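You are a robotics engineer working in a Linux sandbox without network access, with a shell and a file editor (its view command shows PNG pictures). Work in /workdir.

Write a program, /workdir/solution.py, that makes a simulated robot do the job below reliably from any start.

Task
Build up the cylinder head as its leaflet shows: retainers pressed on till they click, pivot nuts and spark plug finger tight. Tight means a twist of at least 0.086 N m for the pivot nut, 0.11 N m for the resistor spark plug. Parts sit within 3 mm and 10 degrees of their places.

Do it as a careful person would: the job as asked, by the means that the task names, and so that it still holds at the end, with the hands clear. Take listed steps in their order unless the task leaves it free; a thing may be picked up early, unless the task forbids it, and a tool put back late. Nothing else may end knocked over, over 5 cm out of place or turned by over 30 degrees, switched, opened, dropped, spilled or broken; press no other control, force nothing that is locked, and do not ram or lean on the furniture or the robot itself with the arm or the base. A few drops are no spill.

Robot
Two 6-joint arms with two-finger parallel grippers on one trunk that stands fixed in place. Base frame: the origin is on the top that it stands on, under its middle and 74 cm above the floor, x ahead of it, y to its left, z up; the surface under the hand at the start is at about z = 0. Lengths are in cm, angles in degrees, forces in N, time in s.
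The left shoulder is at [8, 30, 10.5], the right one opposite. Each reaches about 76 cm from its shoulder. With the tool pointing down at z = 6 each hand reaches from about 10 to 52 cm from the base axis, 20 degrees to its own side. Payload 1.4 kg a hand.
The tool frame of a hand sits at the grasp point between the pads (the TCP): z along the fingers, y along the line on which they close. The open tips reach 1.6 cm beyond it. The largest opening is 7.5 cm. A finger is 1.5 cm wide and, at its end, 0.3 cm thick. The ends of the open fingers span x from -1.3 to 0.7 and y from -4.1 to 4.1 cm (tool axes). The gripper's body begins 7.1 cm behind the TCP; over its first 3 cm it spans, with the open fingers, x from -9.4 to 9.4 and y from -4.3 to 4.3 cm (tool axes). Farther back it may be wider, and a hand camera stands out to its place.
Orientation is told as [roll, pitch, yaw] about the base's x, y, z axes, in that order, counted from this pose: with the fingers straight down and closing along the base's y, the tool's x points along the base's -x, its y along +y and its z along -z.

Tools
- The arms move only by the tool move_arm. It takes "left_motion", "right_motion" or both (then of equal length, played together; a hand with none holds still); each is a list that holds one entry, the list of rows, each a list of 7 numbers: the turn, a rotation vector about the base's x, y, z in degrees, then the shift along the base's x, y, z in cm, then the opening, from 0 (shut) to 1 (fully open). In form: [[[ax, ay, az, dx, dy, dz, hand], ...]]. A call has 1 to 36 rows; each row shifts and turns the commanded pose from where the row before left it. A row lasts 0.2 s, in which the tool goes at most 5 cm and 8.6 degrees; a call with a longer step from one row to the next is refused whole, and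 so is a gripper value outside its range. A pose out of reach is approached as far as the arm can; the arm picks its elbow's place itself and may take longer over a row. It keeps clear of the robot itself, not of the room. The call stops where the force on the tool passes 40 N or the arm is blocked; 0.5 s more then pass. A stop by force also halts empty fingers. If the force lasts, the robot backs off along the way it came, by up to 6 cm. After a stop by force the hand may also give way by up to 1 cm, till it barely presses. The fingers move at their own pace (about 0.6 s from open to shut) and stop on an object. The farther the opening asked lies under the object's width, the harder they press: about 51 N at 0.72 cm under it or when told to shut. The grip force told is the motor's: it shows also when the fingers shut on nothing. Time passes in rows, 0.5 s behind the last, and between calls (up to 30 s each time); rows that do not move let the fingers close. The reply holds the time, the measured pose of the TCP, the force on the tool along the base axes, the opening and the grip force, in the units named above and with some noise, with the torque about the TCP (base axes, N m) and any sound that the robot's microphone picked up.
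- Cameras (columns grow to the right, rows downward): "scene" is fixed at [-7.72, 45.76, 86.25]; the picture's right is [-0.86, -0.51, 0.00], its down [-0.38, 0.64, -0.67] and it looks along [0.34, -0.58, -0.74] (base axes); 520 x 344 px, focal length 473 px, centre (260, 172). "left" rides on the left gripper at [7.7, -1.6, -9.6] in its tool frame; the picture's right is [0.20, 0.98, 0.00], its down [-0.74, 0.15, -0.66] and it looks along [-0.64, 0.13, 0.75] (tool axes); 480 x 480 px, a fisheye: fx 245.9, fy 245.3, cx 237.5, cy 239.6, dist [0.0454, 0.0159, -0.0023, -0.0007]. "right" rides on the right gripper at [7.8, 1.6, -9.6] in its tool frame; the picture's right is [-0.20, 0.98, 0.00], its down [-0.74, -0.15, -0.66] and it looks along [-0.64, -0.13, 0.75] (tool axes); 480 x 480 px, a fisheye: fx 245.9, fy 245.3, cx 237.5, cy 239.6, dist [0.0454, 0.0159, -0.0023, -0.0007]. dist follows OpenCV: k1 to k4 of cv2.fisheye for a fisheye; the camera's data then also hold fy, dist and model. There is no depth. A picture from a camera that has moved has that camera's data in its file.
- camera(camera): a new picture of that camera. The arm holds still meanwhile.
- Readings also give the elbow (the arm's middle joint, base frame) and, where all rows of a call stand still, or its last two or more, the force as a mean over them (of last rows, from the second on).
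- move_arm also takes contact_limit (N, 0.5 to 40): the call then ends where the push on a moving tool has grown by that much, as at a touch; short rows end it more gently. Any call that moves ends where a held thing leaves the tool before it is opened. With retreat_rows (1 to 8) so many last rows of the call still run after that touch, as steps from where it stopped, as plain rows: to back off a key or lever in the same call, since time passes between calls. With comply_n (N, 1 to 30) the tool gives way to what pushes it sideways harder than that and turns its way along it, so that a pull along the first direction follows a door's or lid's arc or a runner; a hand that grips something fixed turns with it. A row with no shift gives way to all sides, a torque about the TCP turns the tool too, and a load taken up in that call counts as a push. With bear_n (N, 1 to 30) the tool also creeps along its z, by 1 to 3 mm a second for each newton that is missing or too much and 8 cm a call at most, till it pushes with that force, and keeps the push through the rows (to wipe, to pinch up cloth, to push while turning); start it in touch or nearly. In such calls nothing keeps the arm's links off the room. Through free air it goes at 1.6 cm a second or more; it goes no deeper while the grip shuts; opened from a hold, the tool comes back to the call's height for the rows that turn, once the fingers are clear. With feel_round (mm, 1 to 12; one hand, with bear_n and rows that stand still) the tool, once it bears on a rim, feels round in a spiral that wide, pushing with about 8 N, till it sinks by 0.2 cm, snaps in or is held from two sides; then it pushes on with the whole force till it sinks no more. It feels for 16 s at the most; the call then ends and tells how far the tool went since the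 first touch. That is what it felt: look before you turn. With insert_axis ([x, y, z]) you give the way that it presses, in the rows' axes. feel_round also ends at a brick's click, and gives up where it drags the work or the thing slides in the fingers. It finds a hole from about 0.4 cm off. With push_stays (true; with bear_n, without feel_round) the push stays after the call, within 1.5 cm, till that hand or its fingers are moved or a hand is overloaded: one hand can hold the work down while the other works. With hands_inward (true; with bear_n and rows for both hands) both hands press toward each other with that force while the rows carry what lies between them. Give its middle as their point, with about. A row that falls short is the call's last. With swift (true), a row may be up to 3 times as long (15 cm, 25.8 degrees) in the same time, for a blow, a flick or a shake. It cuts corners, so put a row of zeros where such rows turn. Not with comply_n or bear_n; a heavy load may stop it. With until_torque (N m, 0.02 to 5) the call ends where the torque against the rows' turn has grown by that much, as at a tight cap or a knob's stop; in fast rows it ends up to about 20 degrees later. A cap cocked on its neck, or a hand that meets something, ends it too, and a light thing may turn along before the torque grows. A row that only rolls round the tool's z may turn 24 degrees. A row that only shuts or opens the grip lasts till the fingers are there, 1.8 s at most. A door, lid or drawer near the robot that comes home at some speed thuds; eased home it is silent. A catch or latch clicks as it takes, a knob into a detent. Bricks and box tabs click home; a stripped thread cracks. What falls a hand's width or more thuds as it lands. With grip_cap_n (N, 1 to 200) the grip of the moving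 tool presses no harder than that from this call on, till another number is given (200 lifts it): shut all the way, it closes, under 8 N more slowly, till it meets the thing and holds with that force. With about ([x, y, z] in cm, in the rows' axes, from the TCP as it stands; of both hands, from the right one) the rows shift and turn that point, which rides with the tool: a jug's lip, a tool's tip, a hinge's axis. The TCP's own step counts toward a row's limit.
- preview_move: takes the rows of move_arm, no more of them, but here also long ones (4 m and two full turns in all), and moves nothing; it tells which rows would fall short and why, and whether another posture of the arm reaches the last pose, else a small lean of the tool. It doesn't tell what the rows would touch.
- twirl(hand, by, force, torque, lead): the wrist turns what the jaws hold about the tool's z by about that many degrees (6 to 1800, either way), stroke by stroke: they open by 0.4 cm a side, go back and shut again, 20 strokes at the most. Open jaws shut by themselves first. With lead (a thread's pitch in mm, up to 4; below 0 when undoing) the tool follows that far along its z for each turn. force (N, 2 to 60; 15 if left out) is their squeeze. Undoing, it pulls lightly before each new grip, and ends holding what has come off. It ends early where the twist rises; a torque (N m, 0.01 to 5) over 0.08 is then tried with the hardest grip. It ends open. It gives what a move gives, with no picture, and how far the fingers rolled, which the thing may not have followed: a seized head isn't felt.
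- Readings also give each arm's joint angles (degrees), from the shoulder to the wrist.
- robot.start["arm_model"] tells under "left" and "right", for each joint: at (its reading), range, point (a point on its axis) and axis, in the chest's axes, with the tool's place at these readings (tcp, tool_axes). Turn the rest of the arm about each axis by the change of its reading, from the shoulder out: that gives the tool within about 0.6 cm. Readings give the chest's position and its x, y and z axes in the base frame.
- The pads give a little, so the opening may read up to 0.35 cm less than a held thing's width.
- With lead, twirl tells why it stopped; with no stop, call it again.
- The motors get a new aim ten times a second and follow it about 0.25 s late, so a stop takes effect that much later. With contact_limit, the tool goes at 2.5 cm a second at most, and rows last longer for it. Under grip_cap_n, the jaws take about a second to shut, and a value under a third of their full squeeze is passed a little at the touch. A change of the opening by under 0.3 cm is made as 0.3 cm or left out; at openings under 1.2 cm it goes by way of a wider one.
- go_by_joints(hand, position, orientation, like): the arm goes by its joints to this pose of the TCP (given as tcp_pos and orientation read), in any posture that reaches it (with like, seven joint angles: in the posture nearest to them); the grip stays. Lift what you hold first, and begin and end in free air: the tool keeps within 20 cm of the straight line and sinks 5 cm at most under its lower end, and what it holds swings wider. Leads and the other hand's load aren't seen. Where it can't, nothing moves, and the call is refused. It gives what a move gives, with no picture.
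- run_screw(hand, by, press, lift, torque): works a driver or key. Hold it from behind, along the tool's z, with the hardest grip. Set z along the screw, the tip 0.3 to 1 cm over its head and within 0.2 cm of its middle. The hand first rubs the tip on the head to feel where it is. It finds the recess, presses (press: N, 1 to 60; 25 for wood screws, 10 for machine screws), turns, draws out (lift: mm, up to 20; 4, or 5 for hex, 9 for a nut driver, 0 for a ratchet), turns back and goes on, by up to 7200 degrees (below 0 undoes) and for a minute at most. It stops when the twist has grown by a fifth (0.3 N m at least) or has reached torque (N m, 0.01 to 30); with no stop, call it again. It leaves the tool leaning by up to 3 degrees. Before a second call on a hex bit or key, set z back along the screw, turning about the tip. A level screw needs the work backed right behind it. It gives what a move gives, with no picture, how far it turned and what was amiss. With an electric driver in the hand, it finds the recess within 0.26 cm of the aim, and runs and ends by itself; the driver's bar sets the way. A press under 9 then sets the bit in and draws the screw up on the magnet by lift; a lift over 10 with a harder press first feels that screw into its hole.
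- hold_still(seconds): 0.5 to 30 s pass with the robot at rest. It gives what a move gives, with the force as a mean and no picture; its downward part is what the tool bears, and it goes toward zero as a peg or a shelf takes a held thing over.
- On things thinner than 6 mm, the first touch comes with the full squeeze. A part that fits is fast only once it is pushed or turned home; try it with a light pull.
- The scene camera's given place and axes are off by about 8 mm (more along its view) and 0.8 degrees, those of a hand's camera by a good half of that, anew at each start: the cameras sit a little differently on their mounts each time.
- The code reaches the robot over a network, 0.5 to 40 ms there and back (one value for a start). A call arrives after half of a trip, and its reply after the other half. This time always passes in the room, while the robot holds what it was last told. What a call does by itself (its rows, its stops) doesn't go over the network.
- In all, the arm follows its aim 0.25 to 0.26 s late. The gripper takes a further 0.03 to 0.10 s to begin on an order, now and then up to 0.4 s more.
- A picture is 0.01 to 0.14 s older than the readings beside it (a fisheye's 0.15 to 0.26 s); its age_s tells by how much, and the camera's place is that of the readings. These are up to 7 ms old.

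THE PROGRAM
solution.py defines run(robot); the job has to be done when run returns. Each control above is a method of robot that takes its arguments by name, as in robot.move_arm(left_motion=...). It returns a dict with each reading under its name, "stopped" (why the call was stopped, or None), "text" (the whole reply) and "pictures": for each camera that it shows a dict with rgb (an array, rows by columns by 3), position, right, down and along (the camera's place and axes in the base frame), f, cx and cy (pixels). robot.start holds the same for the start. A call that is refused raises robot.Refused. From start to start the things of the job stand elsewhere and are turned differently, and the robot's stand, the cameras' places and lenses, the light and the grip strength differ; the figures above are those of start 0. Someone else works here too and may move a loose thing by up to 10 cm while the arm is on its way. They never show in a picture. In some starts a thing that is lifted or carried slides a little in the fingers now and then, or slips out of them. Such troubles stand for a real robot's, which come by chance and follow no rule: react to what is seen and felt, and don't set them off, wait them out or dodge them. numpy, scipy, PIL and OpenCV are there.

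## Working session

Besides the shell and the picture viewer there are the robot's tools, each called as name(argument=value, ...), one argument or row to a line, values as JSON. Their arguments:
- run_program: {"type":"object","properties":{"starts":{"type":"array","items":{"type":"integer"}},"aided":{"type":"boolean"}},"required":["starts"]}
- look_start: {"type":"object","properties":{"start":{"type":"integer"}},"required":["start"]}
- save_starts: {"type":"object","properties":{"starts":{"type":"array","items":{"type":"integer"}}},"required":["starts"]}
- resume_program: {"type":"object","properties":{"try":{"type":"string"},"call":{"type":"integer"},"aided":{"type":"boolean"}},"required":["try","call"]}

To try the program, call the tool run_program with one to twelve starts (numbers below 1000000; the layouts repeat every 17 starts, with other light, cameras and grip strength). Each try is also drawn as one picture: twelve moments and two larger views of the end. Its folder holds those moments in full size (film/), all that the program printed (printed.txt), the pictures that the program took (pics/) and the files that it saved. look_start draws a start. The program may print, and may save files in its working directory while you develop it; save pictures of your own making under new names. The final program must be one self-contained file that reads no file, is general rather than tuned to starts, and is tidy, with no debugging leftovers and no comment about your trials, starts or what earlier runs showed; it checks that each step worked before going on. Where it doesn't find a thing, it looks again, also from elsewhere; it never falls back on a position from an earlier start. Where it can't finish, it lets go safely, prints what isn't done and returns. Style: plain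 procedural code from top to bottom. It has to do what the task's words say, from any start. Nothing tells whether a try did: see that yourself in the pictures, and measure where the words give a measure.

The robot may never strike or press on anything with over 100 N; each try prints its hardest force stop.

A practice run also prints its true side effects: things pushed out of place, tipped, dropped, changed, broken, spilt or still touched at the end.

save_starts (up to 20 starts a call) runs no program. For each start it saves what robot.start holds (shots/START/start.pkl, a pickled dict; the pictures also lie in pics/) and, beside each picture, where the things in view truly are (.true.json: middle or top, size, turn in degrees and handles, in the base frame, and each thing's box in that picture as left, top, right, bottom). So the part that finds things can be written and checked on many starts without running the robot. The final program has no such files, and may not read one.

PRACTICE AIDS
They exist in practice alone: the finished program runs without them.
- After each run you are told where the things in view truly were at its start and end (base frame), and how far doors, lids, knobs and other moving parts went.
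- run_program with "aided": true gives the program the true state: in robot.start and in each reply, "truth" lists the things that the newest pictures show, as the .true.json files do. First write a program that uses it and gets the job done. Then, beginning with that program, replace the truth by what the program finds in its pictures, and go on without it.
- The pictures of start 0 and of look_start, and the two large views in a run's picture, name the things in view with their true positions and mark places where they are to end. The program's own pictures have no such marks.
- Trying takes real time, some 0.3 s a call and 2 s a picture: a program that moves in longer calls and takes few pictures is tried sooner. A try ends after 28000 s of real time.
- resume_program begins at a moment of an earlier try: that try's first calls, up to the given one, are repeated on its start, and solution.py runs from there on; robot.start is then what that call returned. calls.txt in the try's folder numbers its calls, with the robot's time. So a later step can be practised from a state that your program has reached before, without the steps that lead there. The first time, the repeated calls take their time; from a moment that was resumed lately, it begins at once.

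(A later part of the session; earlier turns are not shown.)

```bash
cd /workdir && cat src/d_move.py src/f_plan.py
```

```text
# ---------------------------------------------------------------- moving

FRICTION = np.array([0.35, 0.55, 0.6, 0.45, 0.45, 0.38])
STIFFNESS = np.array([1.4, 1.4, 1.4, 0.17, 0.17, 0.17])  # N m a degree
FULL_OPENING = 7.5
CAMERA_BOX = shape([(carry(at(7.8, 0, -9.65) @ ry(-41), block(-1.9, 1.9, -3.5, 3.5, -3.4, 0.3)), UNSEEN, UNSEEN),
                    (block(0, 7, -2.5, 2.5, -13, -9.5), UNSEEN, UNSEEN)])


def take_command(hand):
    """Makes the commanded pose a known one: where the tool is."""
    reply = JOB["reply"]
    ARM[hand]["command"] = read_pose(hand, joints_now(hand))
    try:
        JOB["reply"] = JOB["robot"].go_by_joints(hand=hand, position=reply[hand + "_tcp_pos"],
                                                 orientation=reply[hand + "_orientation"], like=reply[hand + "_joint angles"])
    except JOB["robot"].Refused:
        pass


def send(hand, commands, grips, **options):
    """Plays commanded poses as rows. False if the call was stopped."""
    arm, rows = ARM[hand], []
    for before, after, grip in zip([arm["command"], *commands], commands, grips):
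        rows.append([*to_step(after @ inv(before))[3:], *(after - before)[:3, 3], grip])
    for first in range(0, len(rows), 36):
        part = np.array(rows[first:first + 36], float)
        try:
            reply = JOB["reply"] = JOB["robot"].move_arm(**{hand + "_motion": [part.tolist()]}, **options)
        except JOB["robot"].Refused:
            return False
        arm.update(command=commands[first + len(part) - 1], grip=part[-1, 6])
        JOB["clicks"] += any(sound in reply["text"].partition("heard:")[2] for sound in ("snap", "click"))
        if "now the measured" in reply["text"]:
            arm["command"] = read_pose(hand, joints_now(hand))
            return False
        if reply["stopped"] or "out of reach" in reply["text"]:
            take_command(hand)
            return False
    return True


def commands_for(hand, path):
    """Commanded poses that lead the joints along a path in spite of their friction."""
    arm, commands = ARM[hand], []
    before = joints_now(hand)
    lag = ((read_joints(hand, arm["command"]) - before) / FRICTION).clip(-1, 1)
    last = arm["command"]
    for joints in path:
        lag = (lag + (joints - before) / 0.2).clip(-1, 1)
        command, before = read_pose(hand, within_limits(hand, joints + FRICTION * lag)), joints
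        step = to_step(inv(last) @ command)
        commands += list(between(last, command, int(max(norm(step[:3]) / 4.8, norm(step[3:]) / 8.4)) + 1))
        last = command
    return commands


def follow(hand, path, grip=None, **options):
    commands = commands_for(hand, path)
    return send(hand, commands + commands[-1:], [ARM[hand]["grip"] if grip is None else grip] * (len(commands) + 1), **options)


def slide(hand, pose, step=1.0, **options):
    """Takes the tool to a pose along a straight line."""
    way = to_step(inv(tool_now(hand)) @ pose)
    path = joints_for(hand, between(tool_now(hand), pose, int(max(norm(way[:3]) / step, norm(way[3:]) / 6)) + 1))
    reached = np.cumprod(leeway(hand, path) > -3) > 0
    return reached.any() and follow(hand, path[reached], **options) and reached.all()


def lower(hand, depth):
    """Takes the commanded pose straight down, so that the tool keeps the line on which it has settled."""
    command = true_pose(hand, read_joints(hand, ARM[hand]["command"]))
    path = joints_for(hand, at(z=-np.r_[np.linspace(0, depth, int(abs(depth) / 0.35) + 2)[1:], depth]) @ command)
    path = within_limits(hand, path[np.cumprod(leeway(hand, path) > -3) > 0])
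    return send(hand, read_pose(hand, path), [ARM[hand]["grip"]] * len(path))


def rise(hand, height):
    """Lifts the tool straight up, and takes the other arm away if that is in its way."""
    goal = at(z=height) @ tool_now(hand)
    for _ in range(3):
        slide(hand, goal)
        if (goal - tool_now(hand))[2, 3] < 0.8:
            return
        park(other_than(hand))


def set_grip(hand, width, rows=1, **options):
    send(hand, [ARM[hand]["command"]] * (rows + 1), [np.clip(width / FULL_OPENING, 0, 1)] * (rows + 1), **options)


def sweep(hand, start, end):
    """The joints along the straight way between two postures, a third of a fast row apart."""
    poses = read_pose(hand, np.linspace(start, end, 9))
    steps = np.array([to_step(step) for step in inv(poses[:-1]) @ poses[1:]])
    count = 8 * max(norm(steps[:, :3], axis=1).max() / 1.2, norm(steps[:, 3:], axis=1).max() / 2.5)
    return np.linspace(start, end, int(count) + 2)[1:]


def arm_balls(hand, joints):
    """Centres of balls of 4 cm radius that cover an arm's links down to the wrist."""
    arm = ARM[hand]
    slopes = np.radians(np.cumsum(joints[..., 1:4], axis=-1))
    links = np.stack([np.sin(slopes), np.cos(slopes)], axis=-1) * arm["links"][:, None]
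    shares = np.array([np.clip(t - np.arange(3), 0, 1) for t in np.r_[np.arange(0, 2.01, 0.125), 2.5, 3]])
    flat = arm["shoulder"] + shares @ links
    return carry(at(*arm["base"]) @ rz(joints[..., 0]), np.insert(flat, 1, 0, axis=-1))


def arm_dots(hand):
    """Points all round an arm, as far from it as the robot keeps its other arm."""
    dots = [ball + ring(5, z, corners=8) for ball in arm_balls(hand, joints_now(hand)) for z in (-3, 3)]
    dots += [carry(tool_now(hand), form["dots"]) for form in (hand_shape(round(width_now(hand), 1)), CAMERA_BOX)]
    dots = thinned(np.concatenate(dots), 2)
    return thinned(np.concatenate([dots + shift for shift in (*ring(3.5, 0, corners=6), (0, 0, -3.5), (0, 0, 0), (0, 0, 3.5))]), 1.5)


def room_for(hand, skip=(), drops=(0,)):
    """Points on all that this hand has to keep clear of, with the other arm lowered by each of the drops."""
    dots = [carry(place_of(thing), thing["shape"]["dots"]) for thing in things_but([ARM[hand]["held"], *skip])]
    return cKDTree(np.concatenate(dots + [arm_dots(other_than(hand)) - [0, 0, drop] for drop in drops]))


def forms_in_hand(hand, width):
    """The shapes that ride with the tool, with their poses in it."""
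    thing = ARM[hand]["held"]
    return [(hand_shape(round(width, 1)), np.eye(4)), (CAMERA_BOX, np.eye(4))] + ([(thing["shape"], thing["in_hand"])] if thing else [])


def gap_at(hand, joints, room, width, loaded=True):
    """The gap between the room and the arm, with its load or without, up to 3 cm."""
    tool, gap = true_pose(hand, joints), min(3, room.query(arm_balls(hand, joints)[7:])[0].min() - 4.5)
    for form, offset in forms_in_hand(hand, width)[:2 + loaded]:
        near = room.data[room.query_ball_point(carry(tool @ offset, [form["middle"]])[0], form["radius"] + 3)]
        near = carry(inv(tool @ offset), near)
        near = near[((near > form["corners"].min(axis=0) - 3) & (near < form["corners"].max(axis=0) + 3)).all(axis=1)]
        gap = distances_to(form, near).min(initial=gap)
    return gap


def height_at(hand, joints, width):
    """How high the lowest point of the hand and its load is."""
    corners = np.concatenate([carry(offset, form["corners"]) for form, offset in forms_in_hand(hand, width)])
    return carry(true_pose(hand, joints), corners)[..., 2].min(axis=-1)


def travel(hand, pose, width=None):
    """Takes the tool to a pose through free air, slowly where it is narrow. False if there is no way."""
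    start, end, room = joints_now(hand), joints_for(hand, pose), room_for(hand)
    if leeway(hand, end) < 0.5:
        return False
    opening, ends = max(width_now(hand), width or 0), np.array([start, end])
    end_gaps = np.array([[gap_at(hand, joints, room, opening) for joints in ends], height_at(hand, ends, opening) - JOB["floor"]])

    def free(path):
        away = norm(true_pose(hand, path)[:, None, :3, 3] - true_pose(hand, ends)[:, :3, 3], axis=2)
        gaps, heights = np.minimum(1.5, (end_gaps[:, None] - 0.2 + 0.12 * (away - 6).clip(0)).min(axis=2))
        return ((height_at(hand, path, opening) > heights + JOB["floor"]).all()
                and all(gap_at(hand, path[k], room, opening) > gaps[k] for k in np.argsort(np.arange(len(path)) % 5)))

    routes = [[]] if free(sweep(hand, start, end)) else []
    vias = start + (end - start) * JOB["random"].uniform(-0.1, 1.1, (200, 1))
    vias += JOB["random"].normal([0, -12, -8, -8, 0, 0], [14, 14, 14, 14, 8, 10], vias.shape)
    lifted = [joints_for(hand, at(z=height) @ tool @ ry(-lean)) for tool in (tool_now(hand), pose)
              for height, lean in ((3, 0), (6, 0), (10, 0), (7, 10), (12, 15))]
    onward, back = [], []
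    for via in sorted((via for via in (*lifted, *vias) if leeway(hand, via) > 2), key=lambda via: norm(via - start) + norm(end - via)):
        if routes or not free(via[None]):
            continue
        reached, leads = free(sweep(hand, start, via)), free(sweep(hand, via, end))
        if reached and leads:
            routes = [[via]]
        elif reached:
            routes = [[via, other] for other in back[:4] if free(sweep(hand, via, other))]
            onward.append(via)
        elif leads:
            routes = [[other, via] for other in onward[:4] if free(sweep(hand, other, via))]
            back.append(via)
    if not routes:
        return False
    postures, path = [start, *routes[0], end], []
    for first, last in zip(postures, postures[1:]):
        path += [joints for k, joints in enumerate(sweep(hand, first, last)[:-1]) if k % 3 == 2 or gap_at(hand, joints, room, opening) < 2.5]
        path += [last]
    return follow(hand, path, None if width is None else width / FULL_OPENING)


def park(hand):
    """Takes an arm out of the way, to its own side."""
    for bearing in (50, 70, 25):
        pose = at(*ARM[hand]["base"]) @ rz(bearing if hand == "left" else -bearing) @ at(24, 0, 24) @ downward(0, 25)
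        if norm((pose - tool_now(hand))[:3, 3]) < 5 or travel(hand, pose):
            return


def settle(hand, pose, point=(0, 0, 0), tolerance=0.08, tries=5):
    """Brings a point that rides with the tool to where it is at this pose. The joints stick, so each try backs off first."""
    aim = goal = joints_for(hand, pose)
    rising = np.nan_to_num(joints_for(hand, at(z=0.5) @ pose) - goal)
    back = np.array([1.0, *np.clip(3 * rising[1:4], -3, 3), 1.6, 1.6])
    for attempt in range(tries):
        miss = (carry(pose, [point]) - carry(tool_now(hand), [point]))[0]
        if norm(miss * [1, 1, 0.4]) < tolerance or leeway(hand, goal) < -1:
            break
        if not follow(hand, [aim + back * share for share in (0.5, 1, 1, 0.75, 0.5, 0.25, 0)]):
            break
        aim = goal + (aim - goal + (goal - joints_now(hand)) * (0.8 if attempt == 0 else 0.5)).clip(-2, 2)


# ---------------------------------------------------------------- choosing hand, grasp and way

LIFT = 3.5


def opening_for(width):
    return min(width + 1.2, FULL_OPENING)


def pads_point(lean, depth, height):
    """The point of the pads, in the tool's frame, that is to meet a point at a height over the table."""
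    point, corner = np.array([0, 0, depth]), np.array([0.6 if lean > 0 else -0.6, 0, 1.46])
    return corner + (point - corner) * min(1, (height - 0.01) / (downward(0, lean)[2, :3] @ (point - corner)))


@lru_cache(None)
def grasps_of(kind):
    """The ways to take a part: the tool's pose in the part's frame as it holds it, and as it reaches for it.

    A hand that reaches askew turns the part as the fingers close.
    """
    part, grasps = PARTS[kind], []
    for rest, (number, (point, axes, width, depth)) in product(part["rests"] + [at()] * (kind == "rod"), enumerate(part["grips"])):
        point, level = carry(rest, [point])[0], [axis for axis in axes @ rest[:3, :3].T if abs(axis[2]) < 0.1]
        turns = [np.degrees(np.arctan2(axis[1], axis[0])) + side for axis in level for side in (-90, 90)]
        skews = list(product((0, -10, 10), (0, -15, 15) if width < 2.3 else (0,))) if len(turns) == 2 and width > 1 else [(0, 0)]
        for turn, lean, (tilt, twist) in product(turns, range(-40, 46, 5), skews):
            holding, reaching = (inv(rest) @ at(*point) @ rz(turn) @ skew @ downward(0, lean) @ at(*-pads_point(lean, depth, point[2]))
                                 for skew in (at(), rz(twist) @ rx(tilt)))
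            if distances_to(hand_shape(opening_for(width)), carry(inv(reaching), SHAPES[kind]["dots"])).min() > 0:
                grasps.append(dict(holding=holding, reaching=reaching, width=width, fits=number == tilt == twist == 0,
                                   skew=0.2 * (abs(tilt) + abs(twist)), low=point[2] < 0.5))
    return grasps


def strain(hand, tools, rises):
    """What it costs to work at these poses of the tool and so high above them; infinite where out of reach."""
    room = np.min([leeway(hand, joints_for(hand, at(z=height) @ tools)) for height in rises], axis=0)
    lean = np.degrees(np.arccos(-tools[..., 2, 2].clip(-1, 1)))
    camera_below = (-tools[..., 2, :3] @ MOUNT[hand][:3, 3]).clip(0)
    return np.where(room > 2.5, 4 / np.maximum(room, 2.5) + (lean / 40) ** 2 + 0.6 * camera_below, np.inf)


def crowding(hand, tool, rises, room, width):
    """What it costs to go straight down to a pose of the tool; infinite where the room is in the way."""
    gap = min(gap_at(hand, joints, room, width, False) for joints in joints_for(hand, at(z=np.linspace(0, max(rises), 4)) @ tool))
    return np.inf if gap < 0.05 else 1.5 * max(1 / (gap + 0.1) - 1.2, 0)


def open_places(thing, count=14):
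    """Places on open parts of the table, spread out before the robot, each with every turn."""
    spots = np.array([(x, y) for x in range(14, 48, 2) for y in range(-42, 43, 2)])
    dots = np.concatenate([carry(place_of(other), other["shape"]["dots"]) for other in things_but([thing])])
    gaps = cKDTree(dots[:, :2]).query(spots)[0] - max(thing["shape"]["radius"] - 4, 0)
    reach = np.min([norm(spots - ARM[hand]["base"], axis=1) for hand in HANDS], axis=0)
    merit, poses = np.where((gaps > 5) & (reach > 17), np.minimum(gaps, 11) - 0.15 * abs(reach - 28), -np.inf), []
    for _ in range(count):
        if merit.max() > -np.inf:
            spot = spots[merit.argmax()]
            merit[norm(spots - spot, axis=1) < 7] = -np.inf
            poses += list(at(*spot) @ rz(ROUND[::2]))
    return np.array(poses).reshape(-1, 4, 4)


def centred(kind, poses):
    """The same poses of a part, with its middle over the origin."""
    middles = carry(poses, [SHAPES[kind]["middle"]])[..., 0, :]
    return at(-middles[..., 0], -middles[..., 1]) @ poses


def headroom(tools, width):
    """By how much the hand may sink from these poses: the fingers to the table, all else to a little over it."""
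    corners = np.r_[hand_shape(round(opening_for(width), 1))["corners"], CAMERA_BOX["corners"]]
    return (tools[..., 2, :3] @ corners.T + tools[..., 2, 3:] - 0.8 * (corners[:, 2] < -3)).min(axis=-1)


def above_table(tools, widths):
    """Whether the hand is level enough and clear of the table at each of these poses."""
    tilts = abs(tools[..., 2, 1])
    clear = (tilts < 0.2) & (tools[..., 2, 2] < -0.6)
    for width in set(widths):
        chosen = clear & (widths == width)
        clear[chosen] = headroom(tools[chosen], width) > -0.01 - 2 * tilts[chosen].clip(0, 0.1)
    return clear


def seats_at(kind, place):
    return at(*place, PARTS[kind]["seat"]) @ rz(PARTS[kind]["turns"])


def taking_costs(thing):
    """What each grasp of a part, where it is, costs each hand, but for what is in the way."""
    grasps = grasps_of(thing["kind"])
    tools, widths, skews = (np.array([grasp[key] for grasp in grasps]) for key in ("reaching", "width", "skew"))
    tools = thing["pose"] @ tools
    costs = np.where(above_table(tools, widths), [strain(hand, tools, (0, LIFT + 1)) + skews for hand in HANDS], np.inf)
    for hand, tool in thing["tried"]:
        costs[HANDS.index(hand)] += 1.5 * np.exp(-(norm(tools[:, :3, :3] - tool[:3, :3], axis=(1, 2)) / 0.5) ** 2)
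    return costs


def choose_move(thing, place):
    """The first of the fewest and easiest moves that bring a part to its place on the head.

    Gives the cost of all moves, the hand, the grasp and where to set the part down (None: on the head).
    """
    kind, part, first = thing["kind"], PARTS[thing["kind"]], taking_costs(thing)
    seats, entry = head_pose() @ seats_at(kind, place), part["gates"][0] - part["seat"] + 0.6
    poses = np.r_[thing["pose"][None], seats, open_places(thing) @ centred(kind, part["rests"][0])]
    on_head = np.isin(np.arange(len(poses)), 1 + np.arange(len(seats)))
    useful = np.isfinite(first).any(axis=0) | [grasp["fits"] for grasp in grasps_of(kind)]
    grasps = [grasp for grasp, wanted in zip(grasps_of(kind), useful) if wanted]
    holding, widths, fits, skews = (np.array([grasp[key] for grasp in grasps]) for key in ("holding", "width", "fits", "skew"))
    tools = poses[:, None] @ holding
    usable = np.where(on_head[:, None], fits, above_table(tools[-1], widths))
    costs, heights = np.full((len(poses), 2, len(grasps)), np.inf), {False: (0, LIFT + 1), True: (0, entry, entry + 1.5)}
    for (side, hand), (goal, rises) in product(enumerate(HANDS), heights.items()):
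        chosen = usable & (on_head == goal)[:, None]
        costs[:, side][chosen] = strain(hand, tools[chosen], rises)
    costs += skews
    costs[0], tools[0] = first[:, useful], [thing["pose"] @ grasp["reaching"] for grasp in grasps]
    costs, checked = (costs + 0.3 * ~fits).reshape(len(poses), -1), set()
    rooms = [room_for(hand, [thing], drops=()) for hand in HANDS]
    while True:
        ahead, steps = np.where(on_head, 0, np.inf), []
        for _ in range(4):
            arrive = costs + ahead[:, None]
            leave = costs + arrive.min(axis=0) + 4
            steps.append((leave.argmin(axis=1), arrive.argmin(axis=0)))
            ahead = np.where(on_head, 0, leave.min(axis=1))
        if ahead[0] == np.inf:
            return np.inf, None, None, None
        node, route = 0, []
        for grasp_from, node_with in steps[::-1]:
            if not on_head[node]:
                route += [(node, grasp_from[node]), (node_with[grasp_from[node]], grasp_from[node])]
                node = route[-1][0]
        if checked.issuperset(route):
            node, number = route[1]
            return ahead[0], HANDS[number // len(grasps)], grasps[number % len(grasps)], None if on_head[node] else poses[node]
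        for node, number in set(route) - checked:
            side, grasp = divmod(number, len(grasps))
            costs[node, number] += crowding(HANDS[side], tools[node, grasp], heights[on_head[node]], rooms[side], opening_for(widths[grasp]))
            checked.add((node, number))


def askew(kind, poses):
    """How far these poses of a part are tilted from its usual rest."""
    return np.degrees(abs(np.arccos(poses[..., 2, 2].clip(-1, 1)) - np.arccos(PARTS[kind]["rests"][0][2, 2])))


def releases(kind, in_hand, width):
    """The lowest poses in which a held part can be let go over the origin, for each lean of the tool, and their costs."""
    poses = centred(kind, downward(0, np.arange(-55, 71, 5)) @ in_hand)
    poses = at(z=-carry(poses, SHAPES[kind]["corners"])[..., 2].min(axis=-1)) @ poses
    falls = (-headroom(poses @ inv(in_hand), width)).clip(0)
    return at(z=falls) @ poses, np.where(falls < 3.2, askew(kind, poses) / 4 + falls, np.inf)


def choose_clearing(thing):
    """The hand and the grasp with which a part is best taken, to be laid down in its usual rest. Both None if there is none."""
    grasps, costs = grasps_of(thing["kind"]), taking_costs(thing)
    for number in np.flatnonzero(np.isfinite(costs).any(axis=0)):
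        costs[:, number] += releases(thing["kind"], inv(grasps[number]["holding"]), grasps[number]["width"])[1].min()
    rooms, best = [room_for(hand, [thing], drops=()) for hand in HANDS], (np.inf, None, None)
    for side, number in zip(*np.unravel_index(np.argsort(costs, axis=None), costs.shape)):
        if costs[side, number] < best[0]:
            tool, opening = thing["pose"] @ grasps[number]["reaching"], opening_for(grasps[number]["width"])
            cost = costs[side, number] + crowding(HANDS[side], tool, (0, LIFT + 1), rooms[side], opening)
            if cost < best[0]:
                best = cost, HANDS[side], grasps[number]
    return best[1:]
```

```bash
cd /workdir && cat src/g_handle.py src/h_fit.py
```

```text
# ---------------------------------------------------------------- taking parts from the table

def holds(hand):
    thing = ARM[hand]["held"]
    return thing is not None and width_now(hand) > 0.5 * thing["width"]


def slid_to(thing, in_hand):
    """The nearest pose in the hand to which a part gets by sliding along the pads and swinging between them."""
    slid = to_step(at(z=-1) @ in_hand @ inv(at(z=-1) @ thing["gripped"])) * [1, 0, 1, 0, 1, 0]
    return at(z=1) @ from_step(slid) @ at(z=-1) @ thing["gripped"]


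def slides_seen(views, thing, form):
    """The poses in the hand to which the views suggest that a part has slid and swung, the likeliest first."""
    back, found = inv(ARM[views[0][0]["hand"]]["mount"]), []
    slides = np.mgrid[-1.5:1.51:0.1, 0:1, -1.5:1.51:0.1].reshape(3, -1).T
    if len(views) == 1:
        slides = slides[abs(slides @ unit(inv(back)[:3, 3])) < 0.2]
    for swing in range(-36, 37, 6 if thing["kind"] == "rod" else 12):
        start, scores = at(z=1) @ ry(swing) @ at(z=-1) @ thing["gripped"], -0.05 * norm(slides, axis=1) - 0.002 * abs(swing)
        for number, (view, link, screens) in enumerate(views):
            edge = edge_points(view, form, link @ back @ start, [] if number else screens, 2)
            if len(edge["pixels"]) >= 8:
                scores = scores + shift_scores(view, edge, slides @ start[:3, :3] @ edge_slopes(view, link @ back @ start, edge)[:, :3].T)
        for _ in range(3):
            found.append((scores.max(), at(*slides[scores.argmax()]) @ start))
            scores[norm(slides - slides[scores.argmax()], axis=1) < 0.35] = -1
    return [pose for _, pose in sorted(found, key=lambda result: -result[0])]


def see_in_hand(view, others=()):
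    """Corrects the pose of the held part in the hand. Gives how much the views speak for it."""
    mount, thing = ARM[view["hand"]]["mount"], ARM[view["hand"]]["held"]
    form, screens, rest = thing.get("detail", thing["shape"]), screens_in(view, [thing]), thing["gripped"]
    views, blind, found = [(view, np.eye(4), screens), *others], not others and thing["kind"] == "rod", []
    trust = trust_in(at(z=-1) @ rest, 0.15, 0.06, 0.15 if others else 0.03, 0.7, 0.3 if blind else 2.5, 0.7)
    for start, prior in [(thing["in_hand"], rest)] + [(start, start) for start in slides_seen(views, thing, form)[:0 if blind else 10]]:
        pose = mount @ fit(view, form, inv(mount) @ start, trust, screens, (2, 1, 0.6), inv(mount) @ prior, 1.5, others)[0]
        moved = to_step(at(z=-1) @ pose @ inv(at(z=-1) @ rest))
        doubt = min(0.03 * norm(moved[:3]) + 0.006 * norm(moved[3:]), 0.2) + 0.03 * (prior is not rest)
        found.append((evidence(views, form, inv(mount) @ pose) - doubt, pose))
    merit, pose = max(found, key=lambda result: result[0])
    if merit > -0.2 * len(views):
        thing["in_hand"], moved = pose, to_step(inv(rest) @ pose)
        if moved @ trust @ moved > 12 and not blind:
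            thing["gripped"] = slid_to(thing, pose)
    return merit


def see_on_table(view, thing, reach):
    """Corrects the pose of a part that rests on the table or in the stand. False if it isn't there."""
    if "hole" in thing:
        return see_in_stand(view, thing, reach) > 0.45
    camera, form, screens = camera_of(view), thing["shape"], screens_in(view, [thing])
    trust = trust_on_table(thing["kind"], thing["pose"])
    pose, score, _ = search(view, form, [inv(camera) @ thing["pose"]], trust, screens, reach, gap=1.5)
    if thing["kind"] == "spring":
        fits = [(*search(view, coil, [pose], trust, screens, 10, (1.5, 1, 0.6), 2), coil) for coil in map(coil_shape, range(0, 360, 30))]
        pose, coil_score, _, thing["detail"] = max(fits, key=lambda result: result[1])
        score = max(score, coil_score)
    metal = metal_in(colours_on_table(view, [thing])[1], PARTS[thing["kind"]]["brass"])
    there = score > 0.4 and metal[silhouette(view, form, pose)].mean() > 0.3
    if there:
        thing["pose"] = camera @ pose
    return there


def feel_table(hand, thing):
    """Touches the table beside a part, and corrects the part's pose along the line of sight by the height found."""
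    corners, level = hand_shape(round(width_now(hand), 1))["corners"], thing.get("level", 0)
    depth = carry(tool_now(hand), corners)[:, 2].min() - level + 0.8
    sight = middle_of(thing) - (tool_now(hand) @ ARM[hand]["mount"])[:3, 3]
    lower(hand, depth)
    table = carry(tool_now(hand), corners)[:, 2].min()
    if abs(table) < 0.7:
        thing.update(pose=at(*sight * (table - level) / sight[2]) @ thing["pose"], level=table)
        lower(hand, -depth)
    return abs(table) < 0.7


def reach_for(hand, thing, grasp):
    """Brings the open fingers round a part. False if it isn't where it was thought or they don't get down beside it."""
    planned = thing["pose"] @ grasp["reaching"]
    for reach in (25, 8, 5):
        if not see_on_table(look(hand), thing, reach):
            thing["missed"] = True
            return False
        tool = thing["pose"] @ grasp["reaching"]
        moved = to_step(inv(planned) @ tool)
        if norm(moved[:3]) > 2 or norm(moved[3:]) > 12:
            return False
        if reach == 25:
            slide(hand, at(z=2.3) @ tool)
        else:
            settle(hand, at(z=2.3) @ tool, tolerance=0.025 * reach, tries=4)
        if reach == 8 and "hole" not in thing and not feel_table(hand, thing):
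            return False
    for most in (3, 0.6):
        if (tool_now(hand) - tool)[2, 3] > 0.12:
            lower(hand, min((tool_now(hand) - tool)[2, 3], most))
    if grasp["low"]:
        lower(hand, 0.6)
    return norm((inv(tool_now(hand)) @ tool)[:3, 3] * [1, 1, 1.4]) < 0.55


def pick(hand, thing, grasp):
    """Takes a part with a grasp and lifts it. False if the fingers don't get hold of it."""
    arm, opening, lift = ARM[hand], opening_for(grasp["width"]), LIFT + ("hole" in thing)
    thing["tried"].append((hand, thing["pose"] @ grasp["reaching"]))
    park(other_than(hand))
    if not travel(hand, at(z=LIFT) @ thing["pose"] @ grasp["reaching"], opening):
        return False
    if reach_for(hand, thing, grasp):
        set_grip(hand, 0, 4, grip_cap_n=PARTS[thing["kind"]]["force"])
        if abs(width_now(hand) + 0.12 - grasp["width"]) < 0.35:
            offset = (inv(tool_now(hand)) @ thing["pose"] - inv(grasp["reaching"]))[:3, 3]
            gripped = at(*offset * [1, 0, 1]) @ inv(grasp["holding"])
            thing.update(in_hand=gripped, gripped=gripped, taken=gripped, width=grasp["width"], tried=[], level=0)
            thing.pop("hole", None)
            thing.setdefault("merit", 2)
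            arm["held"] = thing
            rise(hand, lift)
            return True
        set_grip(hand, opening, 2)
    rise(hand, max(0, (at(z=LIFT) @ thing["pose"] @ grasp["reaching"] - tool_now(hand))[2, 3]))
    return False


def let_go(hand, height):
    """Opens the fingers and lifts them away."""
    thing = ARM[hand]["held"]
    set_grip(hand, opening_for(thing["width"]), 2)
    ARM[hand]["held"] = None
    rise(hand, height)


def set_down(hand, pose):
    """Lets the held part go at a pose on the table or just over it. False if the hand doesn't get there with it."""
    thing = ARM[hand]["held"]
    park(other_than(hand))
    if not travel(hand, at(z=LIFT) @ pose @ inv(thing["in_hand"])) or not holds(hand):
        return False
    slide(hand, at(z=-0.5) @ pose @ inv(thing["in_hand"]), 0.5)
    fall = carry(pose, thing["shape"]["corners"])[:, 2].min()
    thing["pose"] = at(*(place_of(thing) - pose)[:2, 3]) @ pose
    let_go(hand, LIFT)
    if fall > 0.3 or askew(thing["kind"], pose) > 4 or not see_on_table(look(hand), thing, 15):
        lose(thing, middle_of(thing), fallen=True)
    return True


def lose(thing, place, fallen=False):
    """Takes a part off the list, to be sought round a place; one that has fallen may lie in any way."""
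    forget(thing)
    JOB["fallen"] |= {thing["kind"]} if fallen else set()
    JOB["lost"].append(([thing["kind"]], place))


def empty_hand(hand):
    """Lays down what a hand still holds, or notes that it has lost it."""
    thing = ARM[hand]["held"]
    if holds(hand):
        poses, costs = releases(thing["kind"], thing["in_hand"], thing["width"])
        poses, room = open_places(thing)[:, None] @ poses, room_for(hand, drops=())
        costs = costs + strain(hand, poses @ inv(thing["in_hand"]), (0, LIFT))
        poses = poses.reshape(-1, 4, 4)[np.argsort(costs, axis=None)[:min(np.isfinite(costs).sum(), 150)]]
        roomy = [pose for pose in poses if crowding(hand, pose @ inv(thing["in_hand"]), (0, LIFT), room, opening_for(thing["width"])) == 0]
        for pose in roomy[:6]:
            if not holds(hand) or set_down(hand, pose):
                break
    if ARM[hand]["held"] and not holds(hand):
        ARM[hand]["held"] = None
        lose(thing, tool_now(hand)[:3, 3], fallen=True)
        set_grip(hand, opening_for(thing["width"]), 8)


def make_room(thing):
    """Lays a part that can't be fitted from where it is in the open, or else the nearest loose one. False if none can be taken."""
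    for other in sorted(loose_things(), key=lambda other: norm(middle_of(other) - middle_of(thing))):
        hand, grasp = choose_clearing(other) if norm(middle_of(other) - middle_of(thing)) < 12 else (None, None)
        if hand:
            pick(hand, other, grasp)
            empty_hand(hand)
            return True
    return False


def fetch(kind, place):
    """Gets a part of a kind into a hand that can fit it at a place. Gives that hand, or None."""
    for _ in range(16):
        for hand in HANDS:
            if ARM[hand]["held"]:
                return hand if ARM[hand]["held"]["kind"] == kind else None
        for thing in [thing for thing in THINGS if thing.get("missed")]:
            lose(thing, middle_of(thing), fallen=kind == "rod")
        while JOB["lost"]:
            survey(*JOB["lost"].pop())
        spare = [thing for thing in things_of(kind) if "on_head" not in thing]
        if not spare:
            JOB["fallen"].add(kind)
            survey([kind], head_pose()[:3, 3])
            spare = [thing for thing in things_of(kind) if "on_head" not in thing]
        if not spare:
            return None
        plans = [(*choose_move(thing, place), thing, thing["pose"]) for thing in spare]
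        for thing in [thing for thing in spare if "length" in PARTS[kind] and abs(thing["pose"][2, 2]) < 0.5]:
            thing["pose"] = thing["pose"] @ at(z=PARTS[kind]["length"]) @ rx(180)
            plans.append((*choose_move(thing, place), thing, thing["pose"]))
        _, hand, grasp, pose, thing, thing["pose"] = min(plans, key=lambda plan: plan[0])
        if hand is None:
            if not make_room(thing):
                return None
        elif pick(hand, thing, grasp):
            if pose is None and holds(hand):
                return hand
            if holds(hand):
                set_down(hand, pose)
            empty_hand(hand)
    return None


# ---------------------------------------------------------------- fitting parts on the head

def watch(hand, thing, across, drops):
    """Sets a hand's camera to look at a part on or over the head, across the line of sight of a hand's camera.

    The other arm may then sink by each of the drops.
    """
    target = np.maximum(place_of(thing)[:3, 3] - [0, 0, 1], [-np.inf, -np.inf, DECK + 1])
    sight, room = unit(target - (tool_now(across) @ ARM[across]["mount"])[:3, 3]), room_for(hand, drops=drops)
    postures = viewpoints(hand, target, 17, 30, 10000, (0, 65))
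    rays = target - (true_pose(hand, postures) @ ARM[hand]["mount"])[:, :3, 3]
    merits = norm(np.cross(sight, unit(rays)), axis=1) ** 2 / norm(rays, axis=1) * (abs(unit(rays)[:, 2] + 0.5) < 0.25)
    offers = []
    for merit, posture in sorted(zip(merits, postures), key=lambda offer: -offer[0]):
        if merit > 0 and len(offers) < 30 and gap_at(hand, posture, room, FULL_OPENING) > 2:
            view = view_from(hand, posture)
            back, screens = inv(camera_of(view)), screens_in(view, [thing, *things_of("head")])
            shares = [shown_share(view, seen["shape"], back @ place_of(seen), screens) for seen in (thing, *things_of("head"))]
            offers.append((merit * shares[0] * shares[1], posture))
    for _, posture in sorted(offers, key=lambda offer: -offer[0])[:4]:
        if travel(hand, true_pose(hand, posture), FULL_OPENING) and see_head(look(hand), learn=True):
            return True
    return False


def look_at_head(hand, watched, thing):
    """A view by a hand, and the further views that fit takes: that of the other hand if it watches."""
    own = look(hand)
    see_head(own)
    if not watched:
        return own, []
    side = look(other_than(hand))
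    link = inv(camera_of(side)) @ ARM[side["hand"]]["head"] @ inv(ARM[hand]["head"]) @ camera_of(own)
    return own, [(side, link, screens_in(side, [thing]))]


def locate(hand, watched):
    """The held part's pose on the head, as the cameras show it."""
    see_in_hand(*look_at_head(hand, watched, ARM[hand]["held"]))
    return held_on_head(hand)


def see_seated(hand, thing, watched):
    """The share of its edges that a part shows at its place on the head; zero if it is off that place."""
    own, others = look_at_head(hand, watched, thing)
    seat, form = inv(camera_of(own)) @ ARM[hand]["head"] @ thing["on_head"], thing.get("detail", thing["shape"])
    pose, score, _ = fit(own, form, seat, within(0.15, 0.15, 0.3, 3, 3, 10), screens_in(own, [thing]), (3, 2, 1, 0.6), gap=1.5, others=others)
    offset = to_step(inv(seat) @ pose)
    return score * (norm(offset[:2]) < 0.6 and -0.7 < offset[2] < 0.35)


def seated(hand, thing, watched, likely):
    """Whether a part is at its place on the head, as seen from here or from elsewhere. An unlikely one has to show well twice."""
    scores = [0, see_seated(hand, thing, watched)]
    for attempt in range(4):
        if max(scores) > 0.36 if likely else sorted(scores)[-2] > (0.4 if thing["kind"] == "plug" else 0.53):
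            return True
        park(other_than(hand))
        if attempt < 3 and watch(hand, thing, hand, (0,)):
            scores.append(see_seated(hand, thing, False))
    return False


def held_on_head(hand):
    return inv(ARM[hand]["head"]) @ place_of(ARM[hand]["held"])


def tool_for(hand, seat, height):
    """The tool's pose that has the held part straight over its seat at a height."""
    return ARM[hand]["head"] @ at(z=height - seat[2, 3]) @ seat @ inv(ARM[hand]["held"]["in_hand"])


def align(hand, seat, height, watched):
    """Brings the held part straight over its seat at a height."""
    for attempt in range(4):
        seen = locate(hand, watched)
        if attempt and norm((seen - seat)[:2, 3]) < 0.08 and abs(seen[2, 3] - height) < 0.3 and norm(seen[:2, 2]) < 0.03:
            return
        if holds(hand):
            settle(hand, tool_for(hand, seat, height), ARM[hand]["held"]["in_hand"][:3, 3], 0.07)


def wiggle(hand, radius):
    """Circles the commanded pose round where it is."""
    command, steps = ARM[hand]["command"], np.linspace(0, 1, 33)
    radii = 0.3 + (radius - 0.3) * steps
    commands = [*(at(radii * np.cos(6 * np.pi * steps), radii * np.sin(6 * np.pi * steps)) @ command), command, command]
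    send(hand, commands, [ARM[hand]["grip"]] * len(commands))


def pass_gates(hand, seat, watched):
    """Lowers the aligned part past each height at which it may catch, wiggling it where it does. True once it is down."""
    height = held_on_head(hand)[2, 3]
    for gate in PARTS[ARM[hand]["held"]["kind"]]["gates"]:
        lower(hand, height - (gate - 0.9))
        height = gate - 0.9
        for radius in (0.7, 0.9, None):
            seen = locate(hand, watched)
            if not holds(hand) or norm((seen - seat)[:2, 3]) > 0.6 or norm(seen[:2, 2]) > 0.2:
                return False
            if seen[2, 3] < gate - 0.28:
                break
            if radius is None:
                return False
            wiggle(hand, radius)
    return True


def insert(hand, place):
    """Lowers the held part onto its seat and lets it go. False if it doesn't get there: it is then lifted off again, or lost."""
    arm, thing = ARM[hand], ARM[hand]["held"]
    part, seats = PARTS[thing["kind"]], seats_at(thing["kind"], place)
    hover, room = part["gates"][0] + 0.55, room_for(hand, drops=())
    tools, rises = head_pose() @ seats @ inv(thing["in_hand"]), (0, hover - part["seat"] + 1)
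    costs = [cost + crowding(hand, tool, rises, room, opening_for(thing["width"])) if cost < np.inf else cost
             for cost, tool in zip(strain(hand, tools, rises), tools)]
    seat, arm["head"] = seats[np.argmin(costs)], head_pose()
    park(other_than(hand))
    if not travel(hand, tool_for(hand, seat, hover + 1)) or not holds(hand):
        return False
    see_head(look(hand), learn=True)
    watched = watch(other_than(hand), thing, hand, (-3, 0, rises[1] / 2, rises[1]))
    for _ in range(5):
        align(hand, seat, hover, watched)
        down = holds(hand) and pass_gates(hand, seat, watched)
        if holds(hand) and not down:
            slide(hand, at(z=hover + 1 - held_on_head(hand)[2, 3]) @ tool_now(hand), 0.5)
        if down or not holds(hand):
            rising = max(hover - held_on_head(hand)[2, 3], 2.5)
            thing["on_head"] = at(z=-2.8) @ seat if thing["kind"] == "rod" else seat
            let_go(hand, rising)
            if seated(hand, thing, watched, down):
                return True
            lose(thing, middle_of(thing), fallen=True)
            break
        if strain(hand, tool_for(hand, seat, part["seat"]), rises) == np.inf:
            break
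    return False


def pressing_turns(hand, place):
    """The turns of the tool over a retainer, the point of the fingertips that presses in each, and what each costs."""
    turns = downward(*np.mgrid[0:360:15, 10:31:5].reshape(2, -1))
    tip, room = np.array([0.6, 0, 1.46]), room_for(hand, drops=())
    room = cKDTree(room.data[norm(carry(inv(head_pose()), room.data)[:, :2] - place, axis=1) > 1.3])
    tools = head_pose() @ at(*place, 11.6) @ turns @ at(*-tip)
    costs = [cost + crowding(hand, tool, (0, 3), room, 1.15) + 0.005 * norm(to_step(inv(tool_now(hand)) @ tool)[3:]) if cost < np.inf else cost
             for cost, tool in zip(strain(hand, tools, (0, 4)), tools)]
    return turns, tip, np.array(costs)


def press(hand, place):
    """Presses a retainer home with the fingertips on both sides of the valve's stem. True once it clicks."""
    arm, (turns, tip, costs), clicks = ARM[hand], pressing_turns(hand, place), JOB["clicks"]

    def tips_at(height):
        return arm["head"] @ at(*place, height) @ turn @ at(*-tip)

    for _ in range(6):
        turn = turns[costs.argmin()]
        costs += 0.5 * (norm(turns - turn, axis=(1, 2)) < 0.7)
        if not travel(hand, tips_at(14.5), 1.15):
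            park(other_than(hand))
            continue
        slide(hand, tips_at(13))
        see_head(look(hand))
        settle(hand, tips_at(13), tip, 0.06)
        lower(hand, 1.2)
        start, joints = read_joints(hand, arm["command"]), joints_now(hand)
        lever = carry(read_pose(hand, joints + 0.01 * np.eye(6)), [tip])[:, 0, 2] - carry(read_pose(hand, joints), [tip])[0, 2]
        for force in (5, 10, 15, 20, 25, 30, 34, 38):
            command = read_pose(hand, start - force * np.degrees(lever) / STIFFNESS)
            if not send(hand, between(arm["command"], command, 4), [arm["grip"]] * 4) or JOB["clicks"] > clicks:
                break
        send(hand, between(arm["command"], read_pose(hand, start), 8), [arm["grip"]] * 8)
        slide(hand, tips_at(15.5))
        if JOB["clicks"] > clicks:
            return True
        park(other_than(hand))
    return False


def choose_turn(hand, thing):
    """The cost, the lean, and the yaws from which and by which a hand can best turn a hexagon, stroke by stroke."""
    part, yaws, offers = PARTS[thing["kind"]], np.arange(180, -180, -10), []
    opening, drop, room = opening_for(thing["width"]), part["seat"] - part["tight"], room_for(hand, [thing], drops=())
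    for lean in range(5, 41, 5):
        tools = head_pose() @ at(*thing["on_head"][:2, 3], part["tight"] + part["hexagon"]) @ downward(yaws, lean) @ at(z=-1.15)
        costs = np.array([cost + crowding(hand, tool, (0, drop), room, opening) if cost < np.inf else cost
                          for cost, tool in zip(strain(hand, tools, (0, drop + 2)), tools)])
        for first, span in product(range(len(yaws)), (60, 120)):
            offers.append((np.roll(costs, -first)[:span // 10 + 1].max() + 2 * (span < 120), lean, yaws[first], span))
    return min(offers)


def screw(hand, thing, lean, first, span):
    """Turns a nut or the plug till it twice in a row resists more than its twist. True once it does."""
    arm, part, opening = ARM[hand], PARTS[thing["kind"]], opening_for(thing["width"])

    def tool_at(yaw, height):
        return arm["head"] @ at(*thing["on_head"][:3, 3]) @ at(z=height + part["hexagon"]) @ downward(yaw, lean) @ at(z=-1.15)

    clear, arm["head"] = thing["shape"]["corners"][:, 2].max() - part["hexagon"] + 1.5, head_pose()
    park(other_than(hand))
    if not travel(hand, tool_at(first, clear), opening):
        return False
    see_head(look(hand), learn=True)
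    settle(hand, tool_at(first, 0.95))
    lower(hand, 1)
    resisted = tight = False
    for _ in range(11 * 360 // span):
        set_grip(hand, 0, 3, grip_cap_n=part["force"])
        turns = np.linspace(0, span, 19)[1:]
        follow(hand, joints_for(hand, tool_at(first - turns, -0.35)), until_torque=part["twist"])
        turned = to_step(tool_at(first, 0) @ inv(tool_now(hand)))[5]
        tight, resisted = resisted and bool(JOB["reply"]["stopped"]) and turned < 85, bool(JOB["reply"]["stopped"])
        thing["on_head"] = at(z=max(-PITCH * turned / 360, part["tight"] - thing["on_head"][2, 3])) @ thing["on_head"]
        set_grip(hand, opening, 1)
        if tight:
            break
        follow(hand, joints_for(hand, tool_at(first - np.linspace(turned, 0, int(abs(turned) / 7.5) + 2)[1:], -0.05)))
    rise(hand, clear)
    return tight


def tighten(thing):
    """Screws a nut or the plug down, with the other hand if need be. True once it is tight and seen to be down."""
    ways = sorted((*choose_turn(hand, thing), hand) for hand in HANDS)
    for cost, lean, first, span, hand in ways * 2:
        if cost < np.inf and screw(hand, thing, lean, first, span):
            thing["on_head"] = at(z=PARTS[thing["kind"]]["tight"] - thing["on_head"][2, 3]) @ thing["on_head"]
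            if seated(hand, thing, False, True):
                return True
    return False


def fit_part(kind, place):
    """One step of the leaflet. True once it is done."""
    for _ in range(4):
        hand = fetch(kind, place)
        if hand is None:
            return False
        thing = ARM[hand]["held"]
        if insert(hand, place):
            return press(hand, place) if kind == "retainer" else tighten(thing) if "tight" in PARTS[kind] else True
        empty_hand(hand)
    return False


def run(robot):
    steps = [(kind, place) for kind, part in PARTS.items() for place in part["places"]]
    begin(robot)
    views = find_head()
    if views and find_stand(views):
        survey(PARTS, head_pose()[:3, 3], views)
        while steps and fit_part(*steps[0]):
            steps.pop(0)
    for hand in HANDS:
        empty_hand(hand)
        park(hand)
    if steps:
        print("Not done:", ", ".join(PARTS[kind]["name"] for kind, _ in steps))
```

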